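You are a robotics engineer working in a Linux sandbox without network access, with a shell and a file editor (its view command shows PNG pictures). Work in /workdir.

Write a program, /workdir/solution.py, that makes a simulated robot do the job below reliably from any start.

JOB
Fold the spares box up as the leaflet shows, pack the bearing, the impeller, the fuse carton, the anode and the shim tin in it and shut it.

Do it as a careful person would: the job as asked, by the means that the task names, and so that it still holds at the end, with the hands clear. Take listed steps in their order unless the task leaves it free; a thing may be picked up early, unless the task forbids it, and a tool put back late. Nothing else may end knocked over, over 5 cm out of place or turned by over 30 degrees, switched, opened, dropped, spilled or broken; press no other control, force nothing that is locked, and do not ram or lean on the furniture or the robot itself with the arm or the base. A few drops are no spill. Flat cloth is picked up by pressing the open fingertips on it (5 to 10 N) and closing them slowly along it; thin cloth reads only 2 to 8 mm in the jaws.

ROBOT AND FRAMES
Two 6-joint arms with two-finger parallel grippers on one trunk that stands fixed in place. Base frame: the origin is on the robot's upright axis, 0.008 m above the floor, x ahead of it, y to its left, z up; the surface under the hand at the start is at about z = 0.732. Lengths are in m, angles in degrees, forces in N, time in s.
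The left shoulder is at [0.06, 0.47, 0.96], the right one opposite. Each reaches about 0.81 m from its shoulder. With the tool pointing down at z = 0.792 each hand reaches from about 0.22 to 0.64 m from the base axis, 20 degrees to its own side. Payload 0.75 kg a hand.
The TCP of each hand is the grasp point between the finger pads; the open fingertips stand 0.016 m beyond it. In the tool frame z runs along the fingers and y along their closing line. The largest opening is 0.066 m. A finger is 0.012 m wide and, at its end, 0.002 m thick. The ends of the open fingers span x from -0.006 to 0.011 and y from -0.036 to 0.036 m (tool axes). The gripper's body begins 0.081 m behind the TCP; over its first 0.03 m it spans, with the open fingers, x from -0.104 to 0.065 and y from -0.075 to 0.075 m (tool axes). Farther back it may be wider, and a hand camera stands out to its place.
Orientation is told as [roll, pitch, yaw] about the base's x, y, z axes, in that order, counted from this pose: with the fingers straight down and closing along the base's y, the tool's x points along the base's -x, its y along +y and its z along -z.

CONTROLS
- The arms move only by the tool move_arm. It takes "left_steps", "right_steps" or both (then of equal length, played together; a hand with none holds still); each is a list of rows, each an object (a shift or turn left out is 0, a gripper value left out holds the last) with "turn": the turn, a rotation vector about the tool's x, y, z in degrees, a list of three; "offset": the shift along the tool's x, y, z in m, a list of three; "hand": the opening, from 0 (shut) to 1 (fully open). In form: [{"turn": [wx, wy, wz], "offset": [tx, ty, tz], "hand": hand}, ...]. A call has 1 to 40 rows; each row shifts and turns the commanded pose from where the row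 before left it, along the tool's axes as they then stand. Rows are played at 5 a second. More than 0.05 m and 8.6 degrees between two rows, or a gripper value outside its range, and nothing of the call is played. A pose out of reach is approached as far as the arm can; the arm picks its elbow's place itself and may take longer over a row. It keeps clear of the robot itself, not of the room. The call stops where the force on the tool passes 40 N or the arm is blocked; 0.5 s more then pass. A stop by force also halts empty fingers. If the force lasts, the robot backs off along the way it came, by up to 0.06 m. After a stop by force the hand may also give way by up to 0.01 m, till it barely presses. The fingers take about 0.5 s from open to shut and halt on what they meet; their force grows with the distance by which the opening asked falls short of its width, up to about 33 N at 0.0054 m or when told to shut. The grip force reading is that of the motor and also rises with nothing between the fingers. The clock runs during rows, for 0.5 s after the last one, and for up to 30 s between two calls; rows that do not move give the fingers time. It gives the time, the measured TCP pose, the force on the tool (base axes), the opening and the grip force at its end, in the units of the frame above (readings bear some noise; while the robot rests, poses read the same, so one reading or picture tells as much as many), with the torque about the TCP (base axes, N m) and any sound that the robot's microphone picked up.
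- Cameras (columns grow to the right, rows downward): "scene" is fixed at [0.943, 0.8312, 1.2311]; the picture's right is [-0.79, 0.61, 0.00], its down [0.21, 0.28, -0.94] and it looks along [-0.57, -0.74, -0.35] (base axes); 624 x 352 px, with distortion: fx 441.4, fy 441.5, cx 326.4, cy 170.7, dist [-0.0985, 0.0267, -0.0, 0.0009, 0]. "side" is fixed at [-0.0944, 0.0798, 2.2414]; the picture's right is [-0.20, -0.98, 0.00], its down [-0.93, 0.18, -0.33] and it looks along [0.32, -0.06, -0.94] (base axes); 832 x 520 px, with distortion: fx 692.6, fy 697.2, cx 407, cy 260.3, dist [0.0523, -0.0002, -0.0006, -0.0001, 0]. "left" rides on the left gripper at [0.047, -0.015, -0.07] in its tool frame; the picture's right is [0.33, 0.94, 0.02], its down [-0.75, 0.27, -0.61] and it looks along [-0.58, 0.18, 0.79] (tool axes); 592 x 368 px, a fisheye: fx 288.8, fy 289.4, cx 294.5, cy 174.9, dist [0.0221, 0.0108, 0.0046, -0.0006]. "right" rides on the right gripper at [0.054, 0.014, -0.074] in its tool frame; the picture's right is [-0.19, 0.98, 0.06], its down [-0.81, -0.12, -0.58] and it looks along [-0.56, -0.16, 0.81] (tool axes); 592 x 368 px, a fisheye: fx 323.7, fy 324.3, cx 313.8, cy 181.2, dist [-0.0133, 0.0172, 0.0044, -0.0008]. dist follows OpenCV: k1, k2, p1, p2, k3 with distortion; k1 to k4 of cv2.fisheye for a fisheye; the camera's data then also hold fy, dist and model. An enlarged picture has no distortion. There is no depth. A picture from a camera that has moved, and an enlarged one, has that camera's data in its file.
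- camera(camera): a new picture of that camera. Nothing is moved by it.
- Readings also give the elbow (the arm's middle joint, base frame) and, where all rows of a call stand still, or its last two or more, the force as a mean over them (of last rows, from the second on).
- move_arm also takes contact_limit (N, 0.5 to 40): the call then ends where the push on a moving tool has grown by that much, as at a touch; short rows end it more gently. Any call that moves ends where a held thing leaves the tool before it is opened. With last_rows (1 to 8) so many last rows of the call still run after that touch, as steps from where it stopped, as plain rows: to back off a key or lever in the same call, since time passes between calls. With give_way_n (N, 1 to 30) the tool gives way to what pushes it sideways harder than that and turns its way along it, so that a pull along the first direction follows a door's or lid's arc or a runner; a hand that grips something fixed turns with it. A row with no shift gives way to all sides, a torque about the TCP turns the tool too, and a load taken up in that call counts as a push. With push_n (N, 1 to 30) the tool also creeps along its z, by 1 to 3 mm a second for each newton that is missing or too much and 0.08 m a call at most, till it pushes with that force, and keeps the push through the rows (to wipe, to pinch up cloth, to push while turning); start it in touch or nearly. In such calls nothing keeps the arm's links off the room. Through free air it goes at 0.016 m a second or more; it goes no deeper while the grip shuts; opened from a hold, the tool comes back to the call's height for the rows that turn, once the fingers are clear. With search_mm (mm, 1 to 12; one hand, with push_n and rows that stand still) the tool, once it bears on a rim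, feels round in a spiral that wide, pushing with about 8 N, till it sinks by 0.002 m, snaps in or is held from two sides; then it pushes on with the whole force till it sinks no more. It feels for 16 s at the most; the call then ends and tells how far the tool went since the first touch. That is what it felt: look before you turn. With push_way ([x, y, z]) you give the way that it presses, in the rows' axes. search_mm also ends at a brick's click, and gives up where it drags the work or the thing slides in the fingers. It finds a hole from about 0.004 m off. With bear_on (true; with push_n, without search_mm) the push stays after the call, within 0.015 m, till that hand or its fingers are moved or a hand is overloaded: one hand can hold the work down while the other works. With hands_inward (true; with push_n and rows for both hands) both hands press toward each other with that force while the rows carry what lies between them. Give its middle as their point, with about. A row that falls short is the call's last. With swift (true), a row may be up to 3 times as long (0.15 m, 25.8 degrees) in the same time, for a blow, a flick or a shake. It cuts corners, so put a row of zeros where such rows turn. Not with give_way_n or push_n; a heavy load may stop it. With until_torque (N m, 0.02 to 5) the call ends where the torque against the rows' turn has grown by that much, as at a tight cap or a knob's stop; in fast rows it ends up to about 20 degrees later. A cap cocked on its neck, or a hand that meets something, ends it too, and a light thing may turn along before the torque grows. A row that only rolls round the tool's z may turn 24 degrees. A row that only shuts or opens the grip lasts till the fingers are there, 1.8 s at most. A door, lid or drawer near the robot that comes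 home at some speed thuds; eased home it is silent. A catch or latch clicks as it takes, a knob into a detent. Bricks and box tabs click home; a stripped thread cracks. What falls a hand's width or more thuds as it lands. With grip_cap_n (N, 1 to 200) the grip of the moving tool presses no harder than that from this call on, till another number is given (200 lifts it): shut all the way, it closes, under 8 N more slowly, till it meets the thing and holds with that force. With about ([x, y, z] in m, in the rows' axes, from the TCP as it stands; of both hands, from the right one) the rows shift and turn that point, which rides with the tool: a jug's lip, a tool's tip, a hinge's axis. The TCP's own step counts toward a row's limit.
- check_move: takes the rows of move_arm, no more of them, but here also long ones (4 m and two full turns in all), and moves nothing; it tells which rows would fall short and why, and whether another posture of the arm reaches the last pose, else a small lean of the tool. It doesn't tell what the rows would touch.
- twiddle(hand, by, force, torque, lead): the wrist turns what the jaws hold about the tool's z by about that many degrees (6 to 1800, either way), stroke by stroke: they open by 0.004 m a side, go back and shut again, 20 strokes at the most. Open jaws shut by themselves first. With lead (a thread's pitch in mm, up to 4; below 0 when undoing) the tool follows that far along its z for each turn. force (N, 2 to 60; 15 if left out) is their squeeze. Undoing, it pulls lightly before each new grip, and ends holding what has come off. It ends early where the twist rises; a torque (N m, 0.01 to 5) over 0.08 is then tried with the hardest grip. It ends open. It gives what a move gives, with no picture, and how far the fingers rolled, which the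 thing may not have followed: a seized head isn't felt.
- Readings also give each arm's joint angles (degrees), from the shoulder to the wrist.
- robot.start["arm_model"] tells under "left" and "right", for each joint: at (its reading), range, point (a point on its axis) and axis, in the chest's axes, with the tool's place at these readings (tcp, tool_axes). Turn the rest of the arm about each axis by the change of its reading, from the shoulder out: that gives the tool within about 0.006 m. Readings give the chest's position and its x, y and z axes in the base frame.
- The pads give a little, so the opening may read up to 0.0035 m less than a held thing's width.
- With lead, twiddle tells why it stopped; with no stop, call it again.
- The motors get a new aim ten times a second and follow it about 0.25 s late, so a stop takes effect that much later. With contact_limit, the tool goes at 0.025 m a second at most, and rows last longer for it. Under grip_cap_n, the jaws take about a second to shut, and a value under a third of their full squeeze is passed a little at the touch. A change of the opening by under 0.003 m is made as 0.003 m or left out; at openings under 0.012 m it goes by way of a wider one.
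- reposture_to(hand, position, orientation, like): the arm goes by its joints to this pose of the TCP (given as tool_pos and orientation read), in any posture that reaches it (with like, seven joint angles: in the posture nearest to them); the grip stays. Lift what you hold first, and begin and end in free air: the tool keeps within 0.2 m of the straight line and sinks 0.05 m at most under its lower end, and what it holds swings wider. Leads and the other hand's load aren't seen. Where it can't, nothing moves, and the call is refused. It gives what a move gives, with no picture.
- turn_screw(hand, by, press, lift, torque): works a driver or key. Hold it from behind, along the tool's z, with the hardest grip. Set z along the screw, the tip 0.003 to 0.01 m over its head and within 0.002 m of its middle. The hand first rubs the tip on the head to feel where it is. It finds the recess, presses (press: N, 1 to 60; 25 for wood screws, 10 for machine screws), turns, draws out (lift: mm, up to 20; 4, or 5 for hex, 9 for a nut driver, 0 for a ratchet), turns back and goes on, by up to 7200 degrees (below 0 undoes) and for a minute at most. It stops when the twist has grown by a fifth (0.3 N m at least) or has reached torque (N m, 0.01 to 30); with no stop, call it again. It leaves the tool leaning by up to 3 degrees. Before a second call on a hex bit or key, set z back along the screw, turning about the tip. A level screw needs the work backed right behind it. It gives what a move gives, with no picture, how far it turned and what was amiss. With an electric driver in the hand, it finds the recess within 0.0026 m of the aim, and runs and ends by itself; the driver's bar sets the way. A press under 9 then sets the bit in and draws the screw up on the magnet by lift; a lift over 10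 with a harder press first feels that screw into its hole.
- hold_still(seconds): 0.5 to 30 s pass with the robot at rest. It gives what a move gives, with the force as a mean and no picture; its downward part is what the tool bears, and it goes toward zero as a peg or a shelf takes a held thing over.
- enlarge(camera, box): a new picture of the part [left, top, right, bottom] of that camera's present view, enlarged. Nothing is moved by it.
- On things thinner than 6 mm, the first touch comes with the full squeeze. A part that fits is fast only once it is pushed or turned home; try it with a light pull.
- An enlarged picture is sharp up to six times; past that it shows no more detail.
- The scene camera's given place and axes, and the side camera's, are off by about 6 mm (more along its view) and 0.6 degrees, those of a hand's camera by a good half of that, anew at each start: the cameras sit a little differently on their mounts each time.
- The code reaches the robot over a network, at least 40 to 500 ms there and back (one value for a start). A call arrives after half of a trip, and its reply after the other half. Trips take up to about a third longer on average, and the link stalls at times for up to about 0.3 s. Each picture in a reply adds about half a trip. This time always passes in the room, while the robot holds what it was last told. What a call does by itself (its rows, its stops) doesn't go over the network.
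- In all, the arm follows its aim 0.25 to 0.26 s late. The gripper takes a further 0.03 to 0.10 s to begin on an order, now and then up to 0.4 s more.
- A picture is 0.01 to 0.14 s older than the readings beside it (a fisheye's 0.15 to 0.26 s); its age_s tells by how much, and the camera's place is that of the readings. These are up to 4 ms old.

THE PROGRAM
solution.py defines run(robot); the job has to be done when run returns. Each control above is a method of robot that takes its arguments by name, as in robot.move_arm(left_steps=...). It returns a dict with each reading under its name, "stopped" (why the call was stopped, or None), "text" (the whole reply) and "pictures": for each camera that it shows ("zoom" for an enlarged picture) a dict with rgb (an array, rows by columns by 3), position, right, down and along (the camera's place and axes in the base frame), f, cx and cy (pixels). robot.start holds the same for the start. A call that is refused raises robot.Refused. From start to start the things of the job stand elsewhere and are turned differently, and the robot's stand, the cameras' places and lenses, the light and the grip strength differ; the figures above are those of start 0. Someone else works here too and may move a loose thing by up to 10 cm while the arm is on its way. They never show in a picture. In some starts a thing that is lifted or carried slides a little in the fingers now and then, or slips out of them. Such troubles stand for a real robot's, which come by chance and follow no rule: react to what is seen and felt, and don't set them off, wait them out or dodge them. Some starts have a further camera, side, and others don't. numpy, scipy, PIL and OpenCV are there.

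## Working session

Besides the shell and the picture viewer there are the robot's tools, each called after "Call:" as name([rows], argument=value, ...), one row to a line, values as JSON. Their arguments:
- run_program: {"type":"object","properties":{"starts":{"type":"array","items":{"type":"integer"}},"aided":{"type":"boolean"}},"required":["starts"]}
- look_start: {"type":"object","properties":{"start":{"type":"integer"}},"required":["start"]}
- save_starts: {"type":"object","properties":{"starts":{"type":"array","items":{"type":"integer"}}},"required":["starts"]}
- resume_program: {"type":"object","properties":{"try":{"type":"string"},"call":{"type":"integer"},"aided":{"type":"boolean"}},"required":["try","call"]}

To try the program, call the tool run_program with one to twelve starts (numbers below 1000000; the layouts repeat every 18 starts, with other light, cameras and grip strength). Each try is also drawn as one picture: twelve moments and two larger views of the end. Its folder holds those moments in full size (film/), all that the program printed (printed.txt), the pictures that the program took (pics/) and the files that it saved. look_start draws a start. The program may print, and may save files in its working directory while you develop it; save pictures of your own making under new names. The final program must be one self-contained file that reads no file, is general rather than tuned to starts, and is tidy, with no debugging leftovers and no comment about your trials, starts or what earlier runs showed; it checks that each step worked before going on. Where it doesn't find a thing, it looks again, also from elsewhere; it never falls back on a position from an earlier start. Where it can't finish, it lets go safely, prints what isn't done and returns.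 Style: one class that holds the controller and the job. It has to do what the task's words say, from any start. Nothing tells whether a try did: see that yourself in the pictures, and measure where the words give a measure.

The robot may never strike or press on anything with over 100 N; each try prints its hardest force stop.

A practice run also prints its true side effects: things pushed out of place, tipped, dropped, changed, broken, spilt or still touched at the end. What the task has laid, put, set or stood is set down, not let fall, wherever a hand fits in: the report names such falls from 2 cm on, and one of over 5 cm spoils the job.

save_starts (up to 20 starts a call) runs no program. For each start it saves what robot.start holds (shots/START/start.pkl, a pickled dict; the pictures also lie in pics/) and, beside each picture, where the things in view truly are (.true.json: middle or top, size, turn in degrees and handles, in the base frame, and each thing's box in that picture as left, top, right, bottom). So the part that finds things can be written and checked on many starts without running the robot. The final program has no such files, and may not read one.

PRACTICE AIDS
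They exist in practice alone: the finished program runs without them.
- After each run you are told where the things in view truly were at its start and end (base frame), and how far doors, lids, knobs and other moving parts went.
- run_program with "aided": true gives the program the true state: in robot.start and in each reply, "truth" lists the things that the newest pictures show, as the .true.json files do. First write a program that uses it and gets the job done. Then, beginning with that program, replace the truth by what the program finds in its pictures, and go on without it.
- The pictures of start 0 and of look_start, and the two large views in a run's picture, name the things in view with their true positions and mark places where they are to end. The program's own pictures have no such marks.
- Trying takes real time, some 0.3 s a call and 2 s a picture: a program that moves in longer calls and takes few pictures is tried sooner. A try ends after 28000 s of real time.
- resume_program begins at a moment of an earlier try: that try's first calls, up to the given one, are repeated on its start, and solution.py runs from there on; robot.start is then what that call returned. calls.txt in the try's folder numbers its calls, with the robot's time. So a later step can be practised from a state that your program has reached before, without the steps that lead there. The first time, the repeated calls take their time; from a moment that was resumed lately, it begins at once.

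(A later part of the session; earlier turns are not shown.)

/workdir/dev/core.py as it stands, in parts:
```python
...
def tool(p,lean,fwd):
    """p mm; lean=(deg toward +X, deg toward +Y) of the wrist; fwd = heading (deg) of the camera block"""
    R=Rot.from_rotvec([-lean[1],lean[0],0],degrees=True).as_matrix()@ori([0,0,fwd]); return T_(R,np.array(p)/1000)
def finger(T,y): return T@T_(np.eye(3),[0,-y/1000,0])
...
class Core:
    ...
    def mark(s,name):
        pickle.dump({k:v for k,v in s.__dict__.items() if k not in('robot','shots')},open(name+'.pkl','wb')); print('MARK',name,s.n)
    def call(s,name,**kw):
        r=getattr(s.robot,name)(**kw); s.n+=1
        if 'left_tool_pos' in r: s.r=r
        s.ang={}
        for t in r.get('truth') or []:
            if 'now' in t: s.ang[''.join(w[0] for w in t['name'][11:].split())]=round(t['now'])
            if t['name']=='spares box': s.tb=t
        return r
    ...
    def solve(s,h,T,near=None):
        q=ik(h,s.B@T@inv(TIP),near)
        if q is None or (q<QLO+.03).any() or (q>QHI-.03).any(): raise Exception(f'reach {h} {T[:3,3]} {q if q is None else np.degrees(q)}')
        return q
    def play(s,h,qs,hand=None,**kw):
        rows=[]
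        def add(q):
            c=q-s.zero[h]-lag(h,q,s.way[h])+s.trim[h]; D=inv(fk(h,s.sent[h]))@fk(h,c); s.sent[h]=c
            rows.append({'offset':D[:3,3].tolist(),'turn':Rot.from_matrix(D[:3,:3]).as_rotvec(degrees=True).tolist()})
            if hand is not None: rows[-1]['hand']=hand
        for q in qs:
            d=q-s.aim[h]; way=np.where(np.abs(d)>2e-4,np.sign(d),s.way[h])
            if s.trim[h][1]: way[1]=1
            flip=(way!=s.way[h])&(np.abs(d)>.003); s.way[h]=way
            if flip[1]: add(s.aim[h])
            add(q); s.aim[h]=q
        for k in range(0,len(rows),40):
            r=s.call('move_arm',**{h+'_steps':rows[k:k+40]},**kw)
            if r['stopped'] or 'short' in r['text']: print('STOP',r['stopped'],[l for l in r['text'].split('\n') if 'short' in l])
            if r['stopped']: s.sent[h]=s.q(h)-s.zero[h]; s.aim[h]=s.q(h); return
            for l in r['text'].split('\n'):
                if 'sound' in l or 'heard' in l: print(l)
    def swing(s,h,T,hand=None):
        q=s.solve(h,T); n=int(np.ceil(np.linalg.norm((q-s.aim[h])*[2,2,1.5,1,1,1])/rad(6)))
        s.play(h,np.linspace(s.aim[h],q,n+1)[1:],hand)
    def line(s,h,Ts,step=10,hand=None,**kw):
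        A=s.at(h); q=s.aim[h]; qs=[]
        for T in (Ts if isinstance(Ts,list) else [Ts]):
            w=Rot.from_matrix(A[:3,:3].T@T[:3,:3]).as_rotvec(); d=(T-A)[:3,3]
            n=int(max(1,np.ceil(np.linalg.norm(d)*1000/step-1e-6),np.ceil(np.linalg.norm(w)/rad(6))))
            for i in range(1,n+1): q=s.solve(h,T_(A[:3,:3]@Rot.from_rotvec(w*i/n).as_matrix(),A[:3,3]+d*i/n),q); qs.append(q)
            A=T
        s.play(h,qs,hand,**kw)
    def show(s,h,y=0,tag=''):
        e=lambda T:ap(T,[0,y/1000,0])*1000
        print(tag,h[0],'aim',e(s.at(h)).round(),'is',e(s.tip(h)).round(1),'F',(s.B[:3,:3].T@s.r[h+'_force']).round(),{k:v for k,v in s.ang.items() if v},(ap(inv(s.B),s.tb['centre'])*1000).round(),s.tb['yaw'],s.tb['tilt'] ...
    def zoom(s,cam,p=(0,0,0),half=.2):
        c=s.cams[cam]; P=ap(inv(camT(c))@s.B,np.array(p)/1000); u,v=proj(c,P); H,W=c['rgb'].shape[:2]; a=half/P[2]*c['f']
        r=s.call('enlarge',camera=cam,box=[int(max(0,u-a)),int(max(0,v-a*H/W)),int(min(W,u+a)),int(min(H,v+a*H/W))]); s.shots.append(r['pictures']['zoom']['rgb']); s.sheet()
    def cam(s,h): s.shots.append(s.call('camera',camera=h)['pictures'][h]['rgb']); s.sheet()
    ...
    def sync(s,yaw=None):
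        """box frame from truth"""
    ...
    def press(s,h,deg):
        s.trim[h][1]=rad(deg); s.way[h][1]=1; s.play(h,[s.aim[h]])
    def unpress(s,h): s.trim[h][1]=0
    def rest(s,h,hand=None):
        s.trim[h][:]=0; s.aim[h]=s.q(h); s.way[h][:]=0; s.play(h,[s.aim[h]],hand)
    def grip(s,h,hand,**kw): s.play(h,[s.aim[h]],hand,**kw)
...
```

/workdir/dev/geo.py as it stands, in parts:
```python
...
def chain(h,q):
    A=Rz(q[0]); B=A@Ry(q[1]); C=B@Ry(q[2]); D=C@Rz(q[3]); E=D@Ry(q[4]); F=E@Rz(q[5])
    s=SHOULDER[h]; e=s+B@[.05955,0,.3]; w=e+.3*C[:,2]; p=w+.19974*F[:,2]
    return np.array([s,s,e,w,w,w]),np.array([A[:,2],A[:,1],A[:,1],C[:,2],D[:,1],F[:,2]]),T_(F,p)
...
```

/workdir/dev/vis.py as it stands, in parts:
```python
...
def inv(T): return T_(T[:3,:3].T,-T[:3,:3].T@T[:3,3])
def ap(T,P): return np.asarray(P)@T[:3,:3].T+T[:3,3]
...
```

Call:
resume_program(try="012_start9", call=3, aided=true)

```text
start 9: the program crashed; ended at 94 s after 64 calls; force stops 0; side effects: none; picture: runs/022_start9/film.png
truly, at the start (base frame, m): spares box middle [0.381, -0.103, 0.743], turned 21.0 degrees; bearing middle [0.384, -0.399, 0.752], turned 77.0 degrees; spares box inside top [0.38, -0.101, 0.744], turned 21.0 degrees; impeller middle [0.495, -0.364, 0.752], turned 123.0 degrees; fuse carton middle [0.675, -0.428, 0.751], turned -122.0 degrees; anode middle [0.54, 0.221, 0.751], turned 127.0 degrees; shim tin middle [0.339, 0.292, 0.752], turned -120.0 degrees; spares box lid middle [0.308, 0.091, 0.743], turned to 0.0 degrees (shut 90.0, open 0.0); spares box back wall middle [0.343, -0.003, 0.743], turned to -0.0 degrees (shut 90.0, open 0.0); spares box inner wall middle [0.438, -0.254, 0.743], turned to -0.0 degrees (shut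 90.0, open 0.0); spares box right lid wing middle [0.411, 0.133, 0.743], turned to 0.0 degrees (shut 90.0, open 0.0); spares box wall top middle [0.428, -0.228, 0.743], turned to -0.0 degrees (shut 90.0, open 0.0); spares box left front ear middle [0.305, -0.246, 0.743], turned to -0.0 degrees (shut 90.0, open 0.0); spares box right back ear middle [0.457, 0.039, 0.743], turned to 0.0 degrees (shut 90.0, open 0.0); spares box front wall middle [0.418, -0.202, 0.743], turned to -0.0 degrees (shut 90.0, open 0.0); spares box lid flap middle [0.274, 0.182, 0.743], turned to 0.0 degrees (shut 90.0, open 0.0)
truly, at the end (base frame, m): spares box middle [0.397, -0.088, 0.743], turned 18.0 degrees; bearing middle [0.384, -0.399, 0.752], turned 77.0 degrees; spares box inside top [0.397, -0.086, 0.745], turned 18.0 degrees; impeller middle [0.495, -0.364, 0.752], turned 123.0 degrees; fuse carton middle [0.675, -0.428, 0.751], turned -122.0 degrees; anode middle [0.54, 0.221, 0.751], turned 127.0 degrees; shim tin middle [0.339, 0.292, 0.752], turned -120.0 degrees; spares box left front ear middle [0.317, -0.227, 0.751], turned to 0.0 degrees (shut 90.0, open 0.0); spares box left side middle [0.283, -0.125, 0.751], turned to 19.7 degrees (shut 90.0, open 0.0); spares box front wall middle [0.43, -0.189, 0.743], turned to 0.0 degrees (shut 90.0, open 0.0); spares box wall top middle [0.439, -0.216, 0.743], turned to -0.0 degrees (shut 90.0, open 0.0); spares box inner wall middle [0.447, -0.242, 0.743], turned to -0.0 degrees (shut 90.0, open 0.0); spares box left back ear middle [0.251, -0.024, 0.751], turned to 0.0 degrees (shut 90.0, open 0.0); spares box back wall middle [0.365, 0.013, 0.743], turned to -0.0 degrees (shut 90.0, open 0.0); spares box right front ear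 middle [0.546, -0.153, 0.743], turned to 0.1 degrees (shut 90.0, open 0.0); spares box right side middle [0.513, -0.051, 0.743], turned to 0.0 degrees (shut 90.0, open 0.0)
truly, parts that move: spares box lid turns from 90 (shut) to 0 (open) degrees: 0 at the start, 0 to 0 on the way, 0 at the end; spares box back wall turns from 90 (shut) to 0 (open) degrees: -0 at the start, -0 to -0 on the way, -0 at the end; spares box inner wall turns from 90 (shut) to 0 (open) degrees: -0 at the start, -0 to -0 on the way, -0 at the end; spares box right lid wing turns from 90 (shut) to 0 (open) degrees: 0 at the start, 0 to 0 on the way, 0 at the end; spares box wall top turns from 90 (shut) to 0 (open) degrees: -0 at the start, -0 to -0 on the way, -0 at the end; spares box left front ear turns from 90 (shut) to 0 (open) degrees: -0 at the start, -0 to -0 on the way, 0 at the end; spares box right back ear turns from 90 (shut) to 0 (open) degrees: 0 at the start, 0 to 0 on the way, 0 at the end; spares box front wall turns from 90 (shut) to 0 (open) degrees: -0 at the start, -0 to -0 on the way, 0 at the end
0:0 w60 N10 P25 x-0 | 14:21 w58 N10 P27 x-0 | 24:34 w57 N10 P27 x-0 | 32:43 w53 N8 P25 x-0 | 38:47 w50 N7 P25 x-0 | STOP stopped in row 1 (right hand): the held thing left the tool; the commanded pose is now the measured one []
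off:20 w66 N0 P-3 x4 | MARK ls0 15
30:20 w66 N0 P8 x3 | 50:20 w51 N0 P10 x4 | 35:20 w41 N0 P11 x5 | 20:20 w22 N0 P9 x5 | 10:20 w10 N0 P10 x5 | off:20 w66 N0 P-3 x5 | MARK ls1 28
30:20 w66 N0 P8 x2 | 50:20 w50 N0 P10 x3 | 35:20 w36 N0 P9 x3 | 20:20 w21 N0 P10 x3 | 10:20 w9 N0 P9 x3 | off:20 w66 N0 P-3 x3 | MARK ls2 41
30:20 w65 N0 P9 x2 | 50:20 w50 N0 P10 x2 | 35:20 w39 N0 P12 x4 | 20:20 w23 N0 P12 x4 | 10:20 w9 N0 P10 x4 | off:20 w66 N0 P-3 x4 | MARK ls3 54
30:20 w65 N0 P10 x1 | 50:20 w50 N0 P10 x3 | 35:20 w35 N0 P9 x3 | 20:20 w23 N0 P12 x3 | 10:20 w9 N0 P10 x3 | off:20 w66 N0 P-3 x3 | MARK ls4 67
Traceback (most recent call last):
  File "solution.py", line 11, in run
    s.line(h,[P(d,75,-2,66),P(d,14,-2,66),P(d,4,-2,66)],hand=1); s.press(h,(2.6 if g<0 else 3.2)*(1 if th<17 else .7))
    ~~~~~~^^^^^^^^^^^^^^^^^^^^^^^^^^^^^^^^^^^^^^^^^^^^^^^^^^^^^
  File "/workdir/dev/core.py", line 70, in line
    for i in range(1,n+1): q=s.solve(h,T_(A[:3,:3]@Rot.from_rotvec(w*i/n).as_matrix(),A[:3,3]+d*i/n),q); qs.append(q)
                             ~~~~~~~^^^^^^^^^^^^^^^^^^^^^^^^^^^^^^^^^^^^^^^^^^^^^^^^^^^^^^^^^^^^^^^^^^^
  File "/workdir/dev/core.py", line 42, in solve
    if q is None or (q<QLO+.03).any() or (q>QHI-.03).any(): raise Exception(f'reach {h} {T[:3,3]} {q if q is None else np.degrees(q)}')
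                                                            ^^^^^^^^^^^^^^^^^^^^^^^^^^^^^^^^^^^^^^^^^^^^^^^^^^^^^^^^^^^^^^^^^^^^^^^^^^^
Exception: reach right [ 0.117 -0.055  0.03 ] [ 38.292  68.694  26.095   0.695  87.088 -69.749]
```

```bash
cd /workdir
python3 - <<'E'
s=open('dev/core.py').read()
s=s.replace("        for q in qs:\n","        hs=hand if isinstance(hand,list) else [hand]*len(qs)\n        for q,hand in zip(qs,hs):\n")
s+='''    def rec(s,a,h='right',n=None):
        c=ap(inv(s.B),s.tb['centre'])*1000
        print(f"{a}:{s.ang.get(n) if n else ' '.join(k+str(v) for k,v in s.ang.items() if v)} w{s.r[h+'_opening']*1000:.0f} N{s.r[h+'_grip_force']:.0f} P{s.r[h+'_force'][2]:.0f} @{c[0]:.0f},{c[1]:.0f},{s.tb['yaw']:.0f}"+(f" tilt{s.tb['tilt']}" if s.tb['tilt'] else ''),end=' | ' if n else '\\n')
    def poses(s,h,Ts,hand=None,**kw):
        q=s.aim[h]; qs=[]
        for T in Ts: q=s.solve(h,T,q); qs.append(q)
        s.play(h,qs,hand,**kw)
    def stroke(s,h,F,L,th,n,pr,pitch=0,g=1,end=152):
        """F: crease frame (x outward, z up) in box frame"""
        def P(d,z,a,w): return F@T_(Ry(-rad(a))@Rot.from_euler('x',pitch,degrees=True).as_matrix()@ori([0,0,90*g]),[-d/1000,0,z/1000+.005*abs(np.sin(rad(pitch)))])@T_(np.eye(3),[0,-g*w/2000,0])
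        sin=lambda a:np.sin(rad(a)); cos=lambda a:np.cos(rad(a)); W=lambda:s.r[h+'_opening']*1000
        s0=L*sin(th)+2; d=min(62-L*cos(th)-.087*s0,36)
        def plan(a):
            e=np.degrees(np.arcsin(min((s0+d*sin(a))/L,sin(max(65,min(th,80)))))); return min(66,L*cos(e)+d*cos(a)-.087*(L*sin(e)-d*sin(a))+1.5*sin(e))
        s.line(h,[P(d,75,-2,66),P(d,14,-2,66),P(d,4,-2,66)],hand=1,step=15); s.press(h,pr*(1 if th<15 else .8))
        s.grip(h,(plan(-2)-8)/66,grip_cap_n=12 if th<6 else 9 if th<15 else 8); s.rec('c',h,n); d0=d-33+W()/2
        for A in ((3,9,15,21),(27,33,38)):
            s.poses(h,[P(d0+1+.15*a,3,a,plan(a)) for a in A],[(plan(a)-(8 if th<30 else 3))/66 for a in A]); s.rec(A[-1],h,n)
        if th>=30:
            w1=(d*sin(end)+3)/sin(end-38)-3; ws=np.linspace(W(),w1,int((W()-w1)/4)+2)[1:]
            s.poses(h,[P(d0+6,3,38,w) for w in ws],list(ws/66),grip_cap_n=20); s.rec('end',h,n); s.cam(h)
        w=W(); s.trim[h][1]=rad(.8); s.grip(h,min(1,(w+6)/66))
        ws=np.linspace(min(66,w+6),66,6); s.poses(h,[P(d0+.1*a,3,a,w) for a,w in zip(np.linspace(33,5,6),ws)],list(ws/66)); s.unpress(h)
        s.line(h,P(d0,75,0,66),step=15); s.rec('off',h,n); th=s.ang.get(n,th+30); s.sync(); print(); return th
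def crease(x,y,a): return T_(Rz(rad(a)),[x/1000,y/1000,0])
'''
open('dev/core.py','w').write(s)
E
cat > solution.py <<'E'
import sys; sys.path.insert(0,'/workdir/dev')
from core import *
def run(robot):
    s=Core(robot,'/workdir/runs/012_start9/a.pkl'); h='right'
    for g,n,th in((-1,'ls',0),(1,'rs',0)):
        for k in range(5):
            th=s.stroke(h,crease(g*96.6,-50,90-90*g),49.2,th,n,2.6 if g<0 else 3.2,0 if g<0 else 15,g)
            if th>87: break
        s.mark(n)
E
python3 dev/dry.py
```

```text
dry ok
```

Call:
resume_program(try="012_start9", call=3, aided=true)

```text
start 9: the program crashed; ended at 119 s after 62 calls; force stops 0; side effects: sb box is still touched; picture: runs/023_start9/film.png
truly, at the start (base frame, m): spares box middle [0.381, -0.103, 0.743], turned 21.0 degrees; bearing middle [0.384, -0.399, 0.752], turned 77.0 degrees; spares box inside top [0.38, -0.101, 0.744], turned 21.0 degrees; impeller middle [0.495, -0.364, 0.752], turned 123.0 degrees; fuse carton middle [0.675, -0.428, 0.751], turned -122.0 degrees; anode middle [0.54, 0.221, 0.751], turned 127.0 degrees; shim tin middle [0.339, 0.292, 0.752], turned -120.0 degrees; spares box lid middle [0.308, 0.091, 0.743], turned to 0.0 degrees (shut 90.0, open 0.0); spares box back wall middle [0.343, -0.003, 0.743], turned to -0.0 degrees (shut 90.0, open 0.0); spares box inner wall middle [0.438, -0.254, 0.743], turned to -0.0 degrees (shut 90.0, open 0.0); spares box right lid wing middle [0.411, 0.133, 0.743], turned to 0.0 degrees (shut 90.0, open 0.0); spares box wall top middle [0.428, -0.228, 0.743], turned to -0.0 degrees (shut 90.0, open 0.0); spares box left front ear middle [0.305, -0.246, 0.743], turned to -0.0 degrees (shut 90.0, open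 0.0); spares box right back ear middle [0.457, 0.039, 0.743], turned to 0.0 degrees (shut 90.0, open 0.0); spares box front wall middle [0.418, -0.202, 0.743], turned to -0.0 degrees (shut 90.0, open 0.0); spares box lid flap middle [0.274, 0.182, 0.743], turned to 0.0 degrees (shut 90.0, open 0.0)
truly, at the end (base frame, m): spares box middle [0.385, -0.102, 0.743], turned 19.0 degrees; bearing middle [0.384, -0.399, 0.752], turned 77.0 degrees; spares box inside top [0.384, -0.1, 0.744], turned 19.0 degrees; impeller middle [0.495, -0.364, 0.752], turned 123.0 degrees; fuse carton middle [0.675, -0.428, 0.751], turned -122.0 degrees; anode middle [0.54, 0.221, 0.751], turned 127.0 degrees; shim tin middle [0.339, 0.292, 0.752], turned -120.0 degrees; spares box right side middle [0.499, -0.062, 0.743], turned to 0.1 degrees (shut 90.0, open 0.0); spares box right front ear middle [0.535, -0.163, 0.743], turned to 0.0 degrees (shut 90.0, open 0.0); spares box front wall middle [0.42, -0.202, 0.743], turned to 0.0 degrees (shut 90.0, open 0.0); spares box wall top middle [0.429, -0.228, 0.743], turned to -0.0 degrees (shut 90.0, open 0.0); leaflet middle [0.644, -0.084, 0.874], turned -76.0 degrees; spares box right back ear middle [0.464, 0.038, 0.743], turned to 0.0 degrees (shut 90.0, open 0.0); spares box inner wall middle [0.438, -0.254, 0.743], turned to -0.0 degrees (shut 90.0, open 0.0); spares box back wall middle [0.35, -0.001, 0.743], turned to 0.0 degrees (shut 90.0, open 0.0); spares box left side middle [0.287, -0.136, 0.767], turned to 73.2 degrees (shut 90.0, open 0.0)
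truly, parts that move: spares box lid turns from 90 (shut) to 0 (open) degrees: 0 at the start, 0 to 0 on the way, 0 at the end; spares box back wall turns from 90 (shut) to 0 (open) degrees: -0 at the start, -0 to -0 on the way, 0 at the end; spares box inner wall turns from 90 (shut) to 0 (open) degrees: -0 at the start, -0 to -0 on the way, -0 at the end; spares box right lid wing turns from 90 (shut) to 0 (open) degrees: 0 at the start, 0 to 0 on the way, 0 at the end; spares box wall top turns from 90 (shut) to 0 (open) degrees: -0 at the start, -0 to -0 on the way, -0 at the end; spares box left front ear turns from 90 (shut) to 0 (open) degrees: -0 at the start, -1.2 to -0 on the way, -1.2 at the end; spares box right back ear turns from 90 (shut) to 0 (open) degrees: 0 at the start, 0 to 0 on the way, 0 at the end; spares box front wall turns from 90 (shut) to 0 (open) degrees: -0 at the start, -0 to 0.1 on the way, 0 at the end
c:0 w57 N14 P32 @-0,0,21 | 21:28 w56 N8 P24 @-0,0,21 | 38:13 w50 N0 P23 @-0,0,21 | off:13 w66 N0 P-5 @-0,0,20 | 
c:13 w56 N8 P26 @-1,-0,20 | 21:42 w53 N9 P25 @-1,-0,20 | 38:62 w49 N7 P25 @-1,-0,20 | off:29 w66 N0 P-5 @-1,-0,20 | 
c:29 w55 N7 P21 @-1,0,20 | 21:62 w49 N5 P20 @-1,0,20 | 38:91 w37 N3 P16 @-1,0,20 | off:44 w66 N0 P-6 @-1,-0,20 | 
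c:49 w50 N4 P19 @-2,-1,20 | 21:84 w39 N0 P22 @-2,-1,20 | 38:103 w36 N0 P22 @-2,-1,20 | end:131 w11 N0 P28 @-2,-1,20 | off:67 w66 N0 P-6 @3,0,20 | 
c:69 w46 N4 P18 @-4,-1,20 | 21:88 w48 N0 P22 @-4,-1,20 | 38:106 w44 N0 P22 @-4,-1,20 | STOP stopped in row 7 (right hand): the held thing left the tool; the commanded pose is now the measured one []
end:134 w19 N2 P3 @-3,1,20 | off:73 w66 N0 P-5 @2,2,20 | 
MARK ls 52
c:0 w60 N10 P18 @1,1,20 | 21:0 w52 N0 P21 @3,0,20 | 38:0 w50 N0 P10 @1,-1,20 | off:0 w66 N0 P-2 @-4,-4,19 | 
c:0 w59 N10 P18 @2,0,19 | 21:0 w52 N0 P19 @3,-0,19 | Traceback (most recent call last):
  File "<frozen runpy>", line 203, in _run_module_as_main
  File "<frozen runpy>", line 88, in _run_code
  File "solution.py", line 7, in run
    th=s.stroke(h,crease(g*96.6,-50,90-90*g),49.2,th,n,2.6 if g<0 else 3.2,0 if g<0 else 15,g)
  File "/workdir/dev/core.py", line 118, in stroke
    s.poses(h,[P(d0+1+.15*a,3,a,plan(a)) for a in A],[(plan(a)-(8 if th<30 else 3))/66 for a in A]); s.rec(A[-1],h,n)
    ~~~~~~~^^^^^^^^^^^^^^^^^^^^^^^^^^^^^^^^^^^^^^^^^^^^^^^^^^^^^^^^^^^^^^^^^^^^^^^^^^^^^^^^^^^^^^^^
  File "/workdir/dev/core.py", line 106, in poses
    for T in Ts: q=s.solve(h,T,q); qs.append(q)
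                   ~~~~~~~^^^^^^^
  File "/workdir/dev/core.py", line 42, in solve
    if q is None or (q<QLO+.03).any() or (q>QHI-.03).any(): raise Exception(f'reach {h} {T[:3,3]} {q if q is None else np.degrees(q)}')
                                                            ^^^^^^^^^^^^^^^^^^^^^^^^^^^^^^^^^^^^^^^^^^^^^^^^^^^^^^^^^^^^^^^^^^^^^^^^^^^
Exception: reach right [ 0.104 -0.05   0.022] [  38.379   37.824  102.405  101.764    2.854 -176.734]
```

```bash
cd /workdir
cat >> dev/core.py <<'E'
def balls(h,q,w):
    P,A,T=chain(h,q); c=.015*(1 if h=='right' else -1)
    G=[(.004-.12*t,g*(w/2+.27*t),.016-t,.004+.22*t) for t in(.005,.018,.035,.06) for g in(1,-1)]
    G+=[(0,y,-.09,.021) for y in(-.055,-.028,0,.028,.055)]+[(0,0,-.125,.033),(0,0,-.165,.03),(-.082,0,-.105,.033),(-.045,0,-.115,.022),(.056,c,-.086,.022)]
    G=np.array(G); C=ap(T,G[:,:3]); t=np.linspace(0,1,8)[:,None]
    return np.vstack([C,P[3]+t*(P[2]-P[3])]),np.r_[G[:,3],[.033]*8]
def gaps(s):
    (a,ra),(b,rb)=[balls(h,s.aim[h],s.r[h+'_opening']) for h in HANDS]; C=np.vstack([a[8:],b[8:]]); r=np.r_[ra[8:],rb[8:]]
    n=np.array([np.cos(.245),np.sin(.245),0]); L=C-[.645,-.083,.874]; lf=np.hypot(np.hypot(L@(n*.866-[0,0,.5]),np.maximum(abs(L@(n*.5+[0,0,.866]))-.15,0)),np.maximum(abs(L@[-n[1],n[0],0])-.21,0))
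    return dict(arms=(np.linalg.norm(a[:,None]-b,axis=2)-ra[:,None]-rb).min(),table=(C[:,2]-r).min()-s.B[2,3],plate=(np.hypot(np.maximum(C[:,0]-.17,0),np.maximum(C[:,2]-.833,0))-r).min()-.02,leaflet=(lf-r).min())
E
python3 - <<'E'
s=open('/workdir/dev/dry.py').read()
s=s.replace("    s.r=r\n","""    s.r=r
    if hasattr(s,'B') and name=='move_arm':
        g={k:round(v*1000) for k,v in gaps(s).items() if v<.006}
        if g: print([f.lineno for f in traceback.extract_stack() if 'solution' in f.filename],g,file=sys.stderr)
""")
open('/workdir/dev/dry.py','w').write(s)
E
cat > solution.py <<'E'
import sys; sys.path.insert(0,'/workdir/dev')
from core import *
sin=lambda a:np.sin(rad(a)); cos=lambda a:np.cos(rad(a))
def run(robot):
    s=Core(robot,'/workdir/runs/021_start9/rs0.pkl'); h='right'
    s.swing(h,tool([100,-50,80],[0,-10],-90),hand=1)
    for g,n,th in((1,'rs',29),(-1,'ls',7)):
        H=lambda z:tool([-g*10,45,z],[0,30],-90)
        s.swing('left',H(70),hand=1); s.line('left',[H(18),H(6)]); s.press('left',2.5); s.show('left',33); s.show('left',-33)
        P=lambda u,z,l=0:finger(tool([g*(96.6+u),-35,z],[-g*l,-12],-90),33*g)
        s0=49*sin(th)-1; u0=49*cos(th)
        s.line(h,[P(u0+5,70),P(u0+5,14),P(u0+5,3)],step=15); s.rec('d',h,n)
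        s0=min(s0,12)
        for a in (th,th+12,45,60,75,90): s.line(h,P(49*cos(a)-9*cos(a)-3,max(3,49*sin(a)-s0-3))); s.rec(a,h,n)
        for a in (110,130,150,165,178): s.line(h,P(36*cos(a)-3*sin(a),36*sin(a)+4,-2)); s.rec(a,h,n)
        s.cam(h)
        s.line(h,[P(36*cos(a),36*sin(a)+4,-2) for a in(160,140,120,100,80)]+[P(10,70)]); s.rec('off',h,n); print()
        s.unpress('left'); s.line('left',H(70)); s.sync(); s.mark(n)
    s.zoom('scene')
E
python3 dev/dry.py
```

```text
dry ok[15] {'arms': 5}
[15] {'arms': -2}
[15] {'arms': -4}
[15] {'arms': -2}
[15] {'arms': 3}
```

```bash
cd /workdir && sed -i 's/\[-g\*10,45,z\]/[-g*15,55,z]/' solution.py && python3 dev/dry.py
```

```text
dry ok
```

Call:
resume_program(try="021_start9", call=39, aided=true)

```text
start 9: the program ran to its end; ended at 138 s after 40 calls; force stops 0; side effects: none; picture: runs/024_start9/film.png
truly, at the start (base frame, m): spares box middle [0.381, -0.103, 0.743], turned 21.0 degrees; bearing middle [0.384, -0.399, 0.752], turned 77.0 degrees; spares box inside top [0.38, -0.101, 0.744], turned 21.0 degrees; impeller middle [0.495, -0.364, 0.752], turned 123.0 degrees; fuse carton middle [0.675, -0.428, 0.751], turned -122.0 degrees; anode middle [0.54, 0.221, 0.751], turned 127.0 degrees; shim tin middle [0.339, 0.292, 0.752], turned -120.0 degrees; spares box lid middle [0.308, 0.091, 0.743], turned to 0.0 degrees (shut 90.0, open 0.0); spares box back wall middle [0.343, -0.003, 0.743], turned to -0.0 degrees (shut 90.0, open 0.0); spares box inner wall middle [0.438, -0.254, 0.743], turned to -0.0 degrees (shut 90.0, open 0.0); spares box right lid wing middle [0.411, 0.133, 0.743], turned to 0.0 degrees (shut 90.0, open 0.0); spares box wall top middle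 [0.428, -0.228, 0.743], turned to -0.0 degrees (shut 90.0, open 0.0); spares box left front ear middle [0.305, -0.246, 0.743], turned to -0.0 degrees (shut 90.0, open 0.0); spares box right back ear middle [0.457, 0.039, 0.743], turned to 0.0 degrees (shut 90.0, open 0.0); spares box front wall middle [0.418, -0.202, 0.743], turned to -0.0 degrees (shut 90.0, open 0.0); spares box lid flap middle [0.274, 0.182, 0.743], turned to 0.0 degrees (shut 90.0, open 0.0)
truly, at the end (base frame, m): spares box middle [0.372, -0.114, 0.743], turned 18.0 degrees; bearing middle [0.384, -0.399, 0.752], turned 77.0 degrees; spares box inside top [0.372, -0.112, 0.745], turned 18.0 degrees; impeller middle [0.495, -0.364, 0.752], turned 123.0 degrees; fuse carton middle [0.675, -0.428, 0.751], turned -122.0 degrees; anode middle [0.54, 0.221, 0.751], turned 127.0 degrees; shim tin middle [0.339, 0.292, 0.752], turned -120.0 degrees; spares box left side middle [0.276, -0.145, 0.767], turned to 78.4 degrees (shut 90.0, open 0.0); spares box left front ear middle [0.3, -0.249, 0.765], turned to -17.9 degrees (shut 90.0, open 0.0); spares box back wall middle [0.339, -0.013, 0.743], turned to 0.0 degrees (shut 90.0, open 0.0); spares box right back ear middle [0.438, 0.019, 0.766], turned to -1.3 degrees (shut 90.0, open 0.0); spares box right side middle [0.47, -0.081, 0.767], turned to 73.5 degrees (shut 90.0, open 0.0); spares box front wall middle [0.405, -0.215, 0.743], turned to 0.0 degrees (shut 90.0, open 0.0); spares box left back ear middle [0.235, -0.049, 0.765], turned to -17.9 degrees (shut 90.0, open 0.0); spares box wall top middle [0.414, -0.241, 0.743], turned to -0.0 degrees (shut 90.0, open 0.0); spares box lid middle [0.307, 0.083, 0.743], turned to -0.0 degrees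 (shut 90.0, open 0.0)
truly, parts that move: spares box lid turns from 90 (shut) to 0 (open) degrees: 0 at the start, -0.1 to 0 on the way, -0 at the end; spares box back wall turns from 90 (shut) to 0 (open) degrees: -0 at the start, -0 to 0.5 on the way, 0 at the end; spares box inner wall turns from 90 (shut) to 0 (open) degrees: -0 at the start, -0 to -0 on the way, -0 at the end; spares box right lid wing turns from 90 (shut) to 0 (open) degrees: 0 at the start, 0 to 0 on the way, 0 at the end; spares box wall top turns from 90 (shut) to 0 (open) degrees: -0 at the start, -0 to -0 on the way, -0 at the end; spares box left front ear turns from 90 (shut) to 0 (open) degrees: -0 at the start, -26.8 to -0 on the way, -17.9 at the end; spares box right back ear turns from 90 (shut) to 0 (open) degrees: 0 at the start, -4.7 to 0 on the way, -1.3 at the end; spares box front wall turns from 90 (shut) to 0 (open) degrees: -0 at the start, -0 to 0.1 on the way, 0 at the end
 l aim [18. 55.  6.] is [16.8 53.   2.6] F [-4. 17. 20.] {'rs': 29, 'ls': 7} [-0. -1.  0.] 19.0 0
 l aim [-48.  55.   6.] is [-49.2  53.2   2.6] F [-4. 17. 20.] {'rs': 29, 'ls': 7} [-0. -1.  0.] 19.0 0
d:29 w66 N0 P7 @-0,-2,19 | 29:41 w66 N0 P-6 @-0,-2,19 | 41:52 w66 N0 P-7 @-1,-3,19 | 45:54 w66 N0 P-7 @-1,-3,19 | 60:67 w66 N0 P-8 @-1,-3,19 | 75:78 w66 N0 P-8 @-1,-4,19 | 90:89 w66 N0 P-8 @-3,-5,18 | 110:102 w66 N0 P-9 @-5,-6,17 | 130:113 w66 N1 P-4 @-5,-6,17 | 150:129 w66 N0 P8 @-5,-6,17 | 165:136 w66 N0 P11 @-5,-6,17 | 178:137 w66 N0 P15 @-5,-6,17 | off:74 w66 N0 P-6 @-5,-6,17 | 
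MARK rs 59
 l aim [48. 55.  6.] is [49.9 52.9  2.6] F [-3. 16. 20.] {'rs': 74, 'rbe': -1, 'rfe': -1, 'ls': 7} [ 1. -3.  0.] 17.0 0
 l aim [-18.  55.   6.] is [-16.1  52.7   2.6] F [-3. 16. 20.] {'rs': 74, 'rbe': -1, 'rfe': -1, 'ls': 7} [ 1. -3.  0.] 17.0 0
d:7 w66 N0 P5 @1,-3,17 | 7:7 w66 N0 P13 @3,-3,17 | 19:9 w66 N0 P-8 @4,-3,18 | 45:27 w66 N0 P-11 @7,-3,18 | 60:40 w66 N0 P-7 @9,-3,18 | 75:59 w66 N1 P6 @10,-2,18 | 90:75 w66 N0 P4 @10,-2,18 | 110:91 w66 N0 P7 @10,-2,18 | 130:112 w66 N0 P6 @10,-2,18 | 150:134 w66 N0 P10 @10,-2,18 | 165:140 w66 N0 P22 @10,-2,18 | 178:147 w66 N0 P29 @10,-2,18 | off:78 w66 N0 P-8 @10,-2,18 | 
MARK ls 78
```

View /workdir/runs/024_start9/sheet.png

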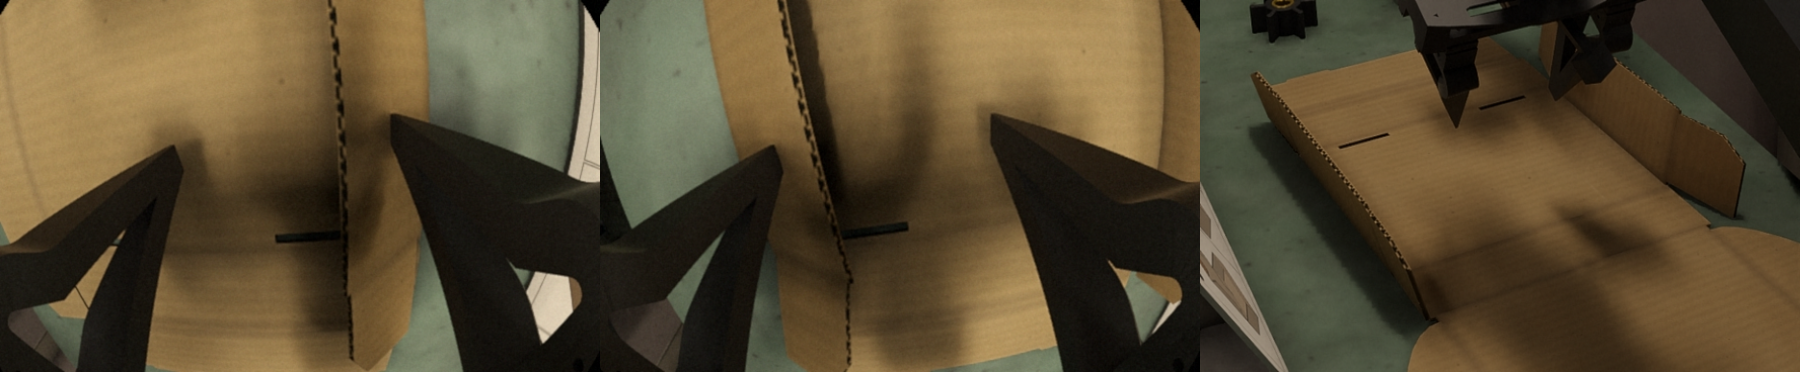

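```bash
cd /workdir
cat > solution.py <<'E'
import sys; sys.path.insert(0,'/workdir/dev')
from core import *
sin=lambda a:np.sin(rad(a)); cos=lambda a:np.cos(rad(a))
def run(robot):
    s=Core(robot,'/workdir/runs/024_start9/ls.pkl'); h='right'; n='rs'
    s.line('left',tool([0,150,100],[0,30],-90),step=20)
    Q=lambda a,r=15:tool([96.6-r*sin(a),-30,2+r*cos(a)],[-a,-10],-90)
    s.line(h,[Q(0,80),Q(0)],step=20)
    for a,t,fast in((20,0,1),(20,25,1),(35,0,1),(35,0,1),(35,0,1),(35,10,1),(35,28,1),(35,0,0)):
        s.grip(h,0,grip_cap_n=25); s.line(h,Q(a)); m=s.ang.get(n)
        if t: s.call('hold_still',seconds=t)
        if not fast: s.line(h,Q(-8))
        s.grip(h,1); s.line(h,Q(0)); a1=s.ang.get(n); s.call('hold_still',seconds=8); print((a,t,fast),m,a1,s.ang.get(n))
    s.line(h,Q(0,80)); s.sync(); s.mark('a')
E
python3 dev/dry.py
```

```text
[12] Exception('reach right [ 0.091 -0.03   0.015] [ 40.733  37.717  96.863 179.958 -19.156 -67.341]')
```

Call:
resume_program(try="024_start9", call=78, aided=true)

```text
start 9: the program crashed; ended at 327 s after 42 calls; force stops 0; side effects: sb box right side is still touched; picture: runs/025_start9/film.png
truly, at the start (base frame, m): spares box middle [0.381, -0.103, 0.743], turned 21.0 degrees; bearing middle [0.384, -0.399, 0.752], turned 77.0 degrees; spares box inside top [0.38, -0.101, 0.744], turned 21.0 degrees; impeller middle [0.495, -0.364, 0.752], turned 123.0 degrees; fuse carton middle [0.675, -0.428, 0.751], turned -122.0 degrees; anode middle [0.54, 0.221, 0.751], turned 127.0 degrees; shim tin middle [0.339, 0.292, 0.752], turned -120.0 degrees; spares box lid middle [0.308, 0.091, 0.743], turned to 0.0 degrees (shut 90.0, open 0.0); spares box back wall middle [0.343, -0.003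, 0.743], turned to -0.0 degrees (shut 90.0, open 0.0); spares box inner wall middle [0.438, -0.254, 0.743], turned to -0.0 degrees (shut 90.0, open 0.0); spares box right lid wing middle [0.411, 0.133, 0.743], turned to 0.0 degrees (shut 90.0, open 0.0); spares box wall top middle [0.428, -0.228, 0.743], turned to -0.0 degrees (shut 90.0, open 0.0); spares box left front ear middle [0.305, -0.246, 0.743], turned to -0.0 degrees (shut 90.0, open 0.0); spares box right back ear middle [0.457, 0.039, 0.743], turned to 0.0 degrees (shut 90.0, open 0.0); spares box front wall middle [0.418, -0.202, 0.743], turned to -0.0 degrees (shut 90.0, open 0.0); spares box lid flap middle [0.274, 0.182, 0.743], turned to 0.0 degrees (shut 90.0, open 0.0)
truly, at the end (base frame, m): spares box middle [0.39, -0.174, 0.746], turned 11.0 degrees; bearing middle [0.384, -0.399, 0.752], turned 77.0 degrees; spares box inside top [0.39, -0.172, 0.747], turned 11.0 degrees; impeller middle [0.496, -0.367, 0.752], turned 129.0 degrees; fuse carton middle [0.675, -0.428, 0.751], turned -122.0 degrees; anode middle [0.54, 0.221, 0.751], turned 127.0 degrees; shim tin middle [0.339, 0.292, 0.752], turned -120.0 degrees; spares box right side middle [0.472, -0.157, 0.766], turned to 122.7 degrees (shut 90.0, open 0.0); spares box right back ear middle [0.452, -0.053, 0.763], turned to -1.4 degrees (shut 90.0, open 0.0); spares box back wall middle [0.37, -0.069, 0.743], turned to 1.6 degrees (shut 90.0, open 0.0); spares box lid middle [0.351, 0.03, 0.743], turned to 0.2 degrees (shut 90.0, open 0.0); spares box right front ear middle [0.493, -0.262, 0.77], turned to -1.0 degrees (shut 90.0, open 0.0); spares box lid flap middle [0.332, 0.125, 0.743], turned to 0.0 degrees (shut 90.0, open 0.0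); spares box left lid wing middle [0.241, 0.012, 0.743], turned to 0.2 degrees (shut 90.0, open 0.0); spares box front wall middle [0.41, -0.278, 0.749], turned to 0.0 degrees (shut 90.0, open 0.0); spares box left back ear middle [0.263, -0.091, 0.765], turned to -14.6 degrees (shut 90.0, open 0.0)
truly, parts that move: spares box lid turns from 90 (shut) to 0 (open) degrees: 0 at the start, -0.1 to 0.2 on the way, 0.2 at the end; spares box back wall turns from 90 (shut) to 0 (open) degrees: -0 at the start, -0.5 to 1.6 on the way, 1.6 at the end; spares box inner wall turns from 90 (shut) to 0 (open) degrees: -0 at the start, -0 to -0 on the way, -0 at the end; spares box right lid wing turns from 90 (shut) to 0 (open) degrees: 0 at the start, 0 to 0 on the way, 0 at the end; spares box wall top turns from 90 (shut) to 0 (open) degrees: -0 at the start, -0 to -0 on the way, -0 at the end; spares box left front ear turns from 90 (shut) to 0 (open) degrees: -0 at the start, -26.8 to -0 on the way, -17.9 at the end; spares box right back ear turns from 90 (shut) to 0 (open) degrees: 0 at the start, -4.7 to 0 on the way, -1.4 at the end; spares box front wall turns from 90 (shut) to 0 (open) degrees: -0 at the start, -0 to 0.5 on the way, 0 at the end
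(20, 0, 1) 108 74 74
(20, 25, 1) 108 74 74
(35, 0, 1) 123 74 74
(35, 0, 1) 123 74 74
(35, 0, 1) 123 74 74
(35, 10, 1) 123 74 74
(35, 28, 1) 123 74 74
Traceback (most recent call last):
  File "solution.py", line 12, in run
    if not fast: s.line(h,Q(-8))
                 ~~~~~~^^^^^^^^^
  File "/workdir/dev/core.py", line 71, in line
    for i in range(1,n+1): q=s.solve(h,T_(A[:3,:3]@Rot.from_rotvec(w*i/n).as_matrix(),A[:3,3]+d*i/n),q); qs.append(q)
                             ~~~~~~~^^^^^^^^^^^^^^^^^^^^^^^^^^^^^^^^^^^^^^^^^^^^^^^^^^^^^^^^^^^^^^^^^^^
  File "/workdir/dev/core.py", line 42, in solve
    if q is None or (q<QLO+.03).any() or (q>QHI-.03).any(): raise Exception(f'reach {h} {T[:3,3]} {q if q is None else np.degrees(q)}')
                                                            ^^^^^^^^^^^^^^^^^^^^^^^^^^^^^^^^^^^^^^^^^^^^^^^^^^^^^^^^^^^^^^^^^^^^^^^^^^^
Exception: reach right [ 0.091 -0.03   0.015] [ 40.733  37.717  96.863 179.958 -19.156 -67.341]
```

```bash
cd /workdir
cat > solution.py <<'E'
import sys; sys.path.insert(0,'/workdir/dev')
from core import *
sin=lambda a:np.sin(rad(a)); cos=lambda a:np.cos(rad(a))
def run(robot):
    s=Core(robot,'/workdir/runs/024_start9/ls.pkl'); h='right'
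    H=lambda z:tool([0,55,z],[0,30],-90)
    s.line('left',[H(70),H(18),H(6)]); s.press('left',2.5)
    for g,n in((-1,'lfe'),(1,'rfe')):
        P=lambda a,z=30,r=38:tool([g*(106-r*sin(a)),-78-r*cos(a),z],[0,-10],-90)
        s.line(h,[P(-50,75),P(-50)],step=20,hand=0)
        last=-50
        for a in (30,75,105,125,145,160):
            s.line(h,[P(b) for b in np.linspace(last,a,1+(a-last)//12)[1:]]); last=a; s.rec(a,h,n); print(s.ang.get(n[0]+'s'),end=' ')
        s.cam(h); s.line(h,[P(b) for b in(130,100,70,45)]+[P(45,80)],step=20); s.rec('off')
    s.sync(); s.mark('a'); s.zoom('scene')
E
python3 dev/dry.py
```

```text
dry ok
```

Call:
resume_program(try="024_start9", call=78, aided=true)

```text
start 9: the program ran to its end; ended at 168 s after 22 calls; force stops 0; side effects: sb box is still touched; picture: runs/026_start9/film.png
truly, at the start (base frame, m): spares box middle [0.381, -0.103, 0.743], turned 21.0 degrees; bearing middle [0.384, -0.399, 0.752], turned 77.0 degrees; spares box inside top [0.38, -0.101, 0.744], turned 21.0 degrees; impeller middle [0.495, -0.364, 0.752], turned 123.0 degrees; fuse carton middle [0.675, -0.428, 0.751], turned -122.0 degrees; anode middle [0.54, 0.221, 0.751], turned 127.0 degrees; shim tin middle [0.339, 0.292, 0.752], turned -120.0 degrees; spares box lid middle [0.308, 0.091, 0.743], turned to 0.0 degrees (shut 90.0, open 0.0); spares box back wall middle [0.343, -0.003, 0.743], turned to -0.0 degrees (shut 90.0, open 0.0); spares box inner wall middle [0.438, -0.254, 0.743], turned to -0.0 degrees (shut 90.0, open 0.0); spares box right lid wing middle [0.411, 0.133, 0.743], turned to 0.0 degrees (shut 90.0, open 0.0); spares box wall top middle [0.428, -0.228, 0.743], turned to -0.0 degrees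 (shut 90.0, open 0.0); spares box left front ear middle [0.305, -0.246, 0.743], turned to -0.0 degrees (shut 90.0, open 0.0); spares box right back ear middle [0.457, 0.039, 0.743], turned to 0.0 degrees (shut 90.0, open 0.0); spares box front wall middle [0.418, -0.202, 0.743], turned to -0.0 degrees (shut 90.0, open 0.0); spares box lid flap middle [0.274, 0.182, 0.743], turned to 0.0 degrees (shut 90.0, open 0.0)
truly, at the end (base frame, m): spares box middle [0.371, -0.119, 0.743], turned 16.0 degrees; bearing middle [0.384, -0.399, 0.752], turned 77.0 degrees; spares box inside top [0.371, -0.118, 0.744], turned 16.0 degrees; impeller middle [0.495, -0.364, 0.752], turned 123.0 degrees; fuse carton middle [0.675, -0.428, 0.751], turned -122.0 degrees; anode middle [0.54, 0.221, 0.751], turned 127.0 degrees; shim tin middle [0.339, 0.292, 0.752], turned -120.0 degrees; spares box back wall middle [0.341, -0.017, 0.743], turned to 0.0 degrees (shut 90.0, open 0.0); spares box right front ear middle [0.5, -0.194, 0.767], turned to 0.9 degrees (shut 90.0, open 0.0); spares box right back ear middle [0.441, 0.011, 0.766], turned to -1.2 degrees (shut 90.0, open 0.0); spares box left back ear middle [0.236, -0.05, 0.765], turned to -17.7 degrees (shut 90.0, open 0.0); spares box right side middle [0.47, -0.09, 0.767], turned to 73.9 degrees (shut 90.0, open 0.0); spares box left side middle [0.274, -0.148, 0.767], turned to 78.2 degrees (shut 90.0, open 0.0); spares box front wall middle [0.401, -0.221, 0.743], turned to 0.0 degrees (shut 90.0, open 0.0); spares box wall top middle [0.409, -0.248, 0.743], turned to 0.3 degrees (shut 90.0, open 0.0); spares box inner wall middle [0.417, -0.274, 0.744], turned to 1.3 degrees (shut 90.0, open 0.0)
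truly, parts that move: spares box lid turns from 90 (shut) to 0 (open) degrees: 0 at the start, -0.1 to 0 on the way, -0 at the end; spares box back wall turns from 90 (shut) to 0 (open) degrees: -0 at the start, -0 to 1.4 on the way, 0 at the end; spares box inner wall turns from 90 (shut) to 0 (open) degrees: -0 at the start, -0 to 2.7 on the way, 1.3 at the end; spares box right lid wing turns from 90 (shut) to 0 (open) degrees: 0 at the start, 0 to 0 on the way, 0 at the end; spares box wall top turns from 90 (shut) to 0 (open) degrees: -0 at the start, -0 to 1.5 on the way, 0.3 at the end; spares box left front ear turns from 90 (shut) to 0 (open) degrees: -0 at the start, -17.9 to 169.3 on the way, 87.5 at the end; spares box right back ear turns from 90 (shut) to 0 (open) degrees: 0 at the start, -1.3 to 0 on the way, -1.2 at the end; spares box front wall turns from 90 (shut) to 0 (open) degrees: -0 at the start, -5.5 to -0 on the way, 0 at the end
30:27 w0 N4 P2 @0,-2,18 | 92 75:69 w0 N4 P13 @0,-2,18 | 92 105:127 w0 N4 P4 @0,-1,18 | 88 125:146 w0 N4 P-6 @0,-2,18 | 82 145:156 w0 N4 P-6 @1,-3,18 | 75 160:169 w0 N4 P-6 @1,-3,18 | 75 off:lfe88 rbe-1 lbe-18 rs74 ls75 w0 N4 P-9 @1,-3,18
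30:14 w0 N4 P-5 @1,-3,18 | 99 75:11 w0 N4 P-2 @1,-3,18 tilt1 | 122 105:0 w0 N4 P4 @1,-3,18 | 131 125:0 w0 N4 P3 @1,-3,18 | 125 145:0 w0 N4 P3 @1,-3,18 | 113 160:0 w0 N4 P4 @1,-3,18 | 105 off:rfe1 rbe-1 lbe-18 rs74 ls78 iw1 w0 N4 P-8 @-3,-5,16
MARK a 99
```

```bash
cd /workdir
cat > solution.py <<'E'
import sys; sys.path.insert(0,'/workdir/dev')
from core import *
sin=lambda a:np.sin(rad(a)); cos=lambda a:np.cos(rad(a))
def run(robot):
    s=Core(robot,'/workdir/runs/026_start9/a.pkl'); h='right'
    for g,n in((1,'rfe'),):
        P=lambda a,z=12,r=46:finger(tool([g*(100-r*sin(a)),-78-r*cos(a),z],[0,-12],-90),33*g)
        s.line(h,[P(-25,80),P(-25)],step=20,hand=1)
        last=-25
        for a in (30,70,100,120,135):
            s.line(h,[P(b) for b in np.linspace(last,a,1+(a-last)//12)[1:]]); last=a; s.rec(a,h,n); print(s.ang.get(n[0]+'s'),end=' ')
        s.line(h,[P(b) for b in(120,100,80,60)]+[P(60,80)],step=20); s.rec('off')
    H=lambda z:tool([0,55,z],[0,30],-90)
    s.unpress('left'); s.line('left',H(40)); s.swing(h,tool([0,-160,90],[0,0],0)); s.sync(); s.mark('a')
    th=0
    for k in range(2):
        s.stroke(h,crease(0,-130.6,-90),54.6,th,'wt',2.5,0,1); s.rec('E'); th=s.ang.get('wt',0)+s.ang.get('iw',0)
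        if th>8: break
    s.mark('b'); s.zoom('scene')
E
python3 dev/dry.py
```

```text
dry ok[17] {'arms': -11}
[17] {'arms': -11}
[17] {'arms': -11}
[17] {'arms': -11}
```

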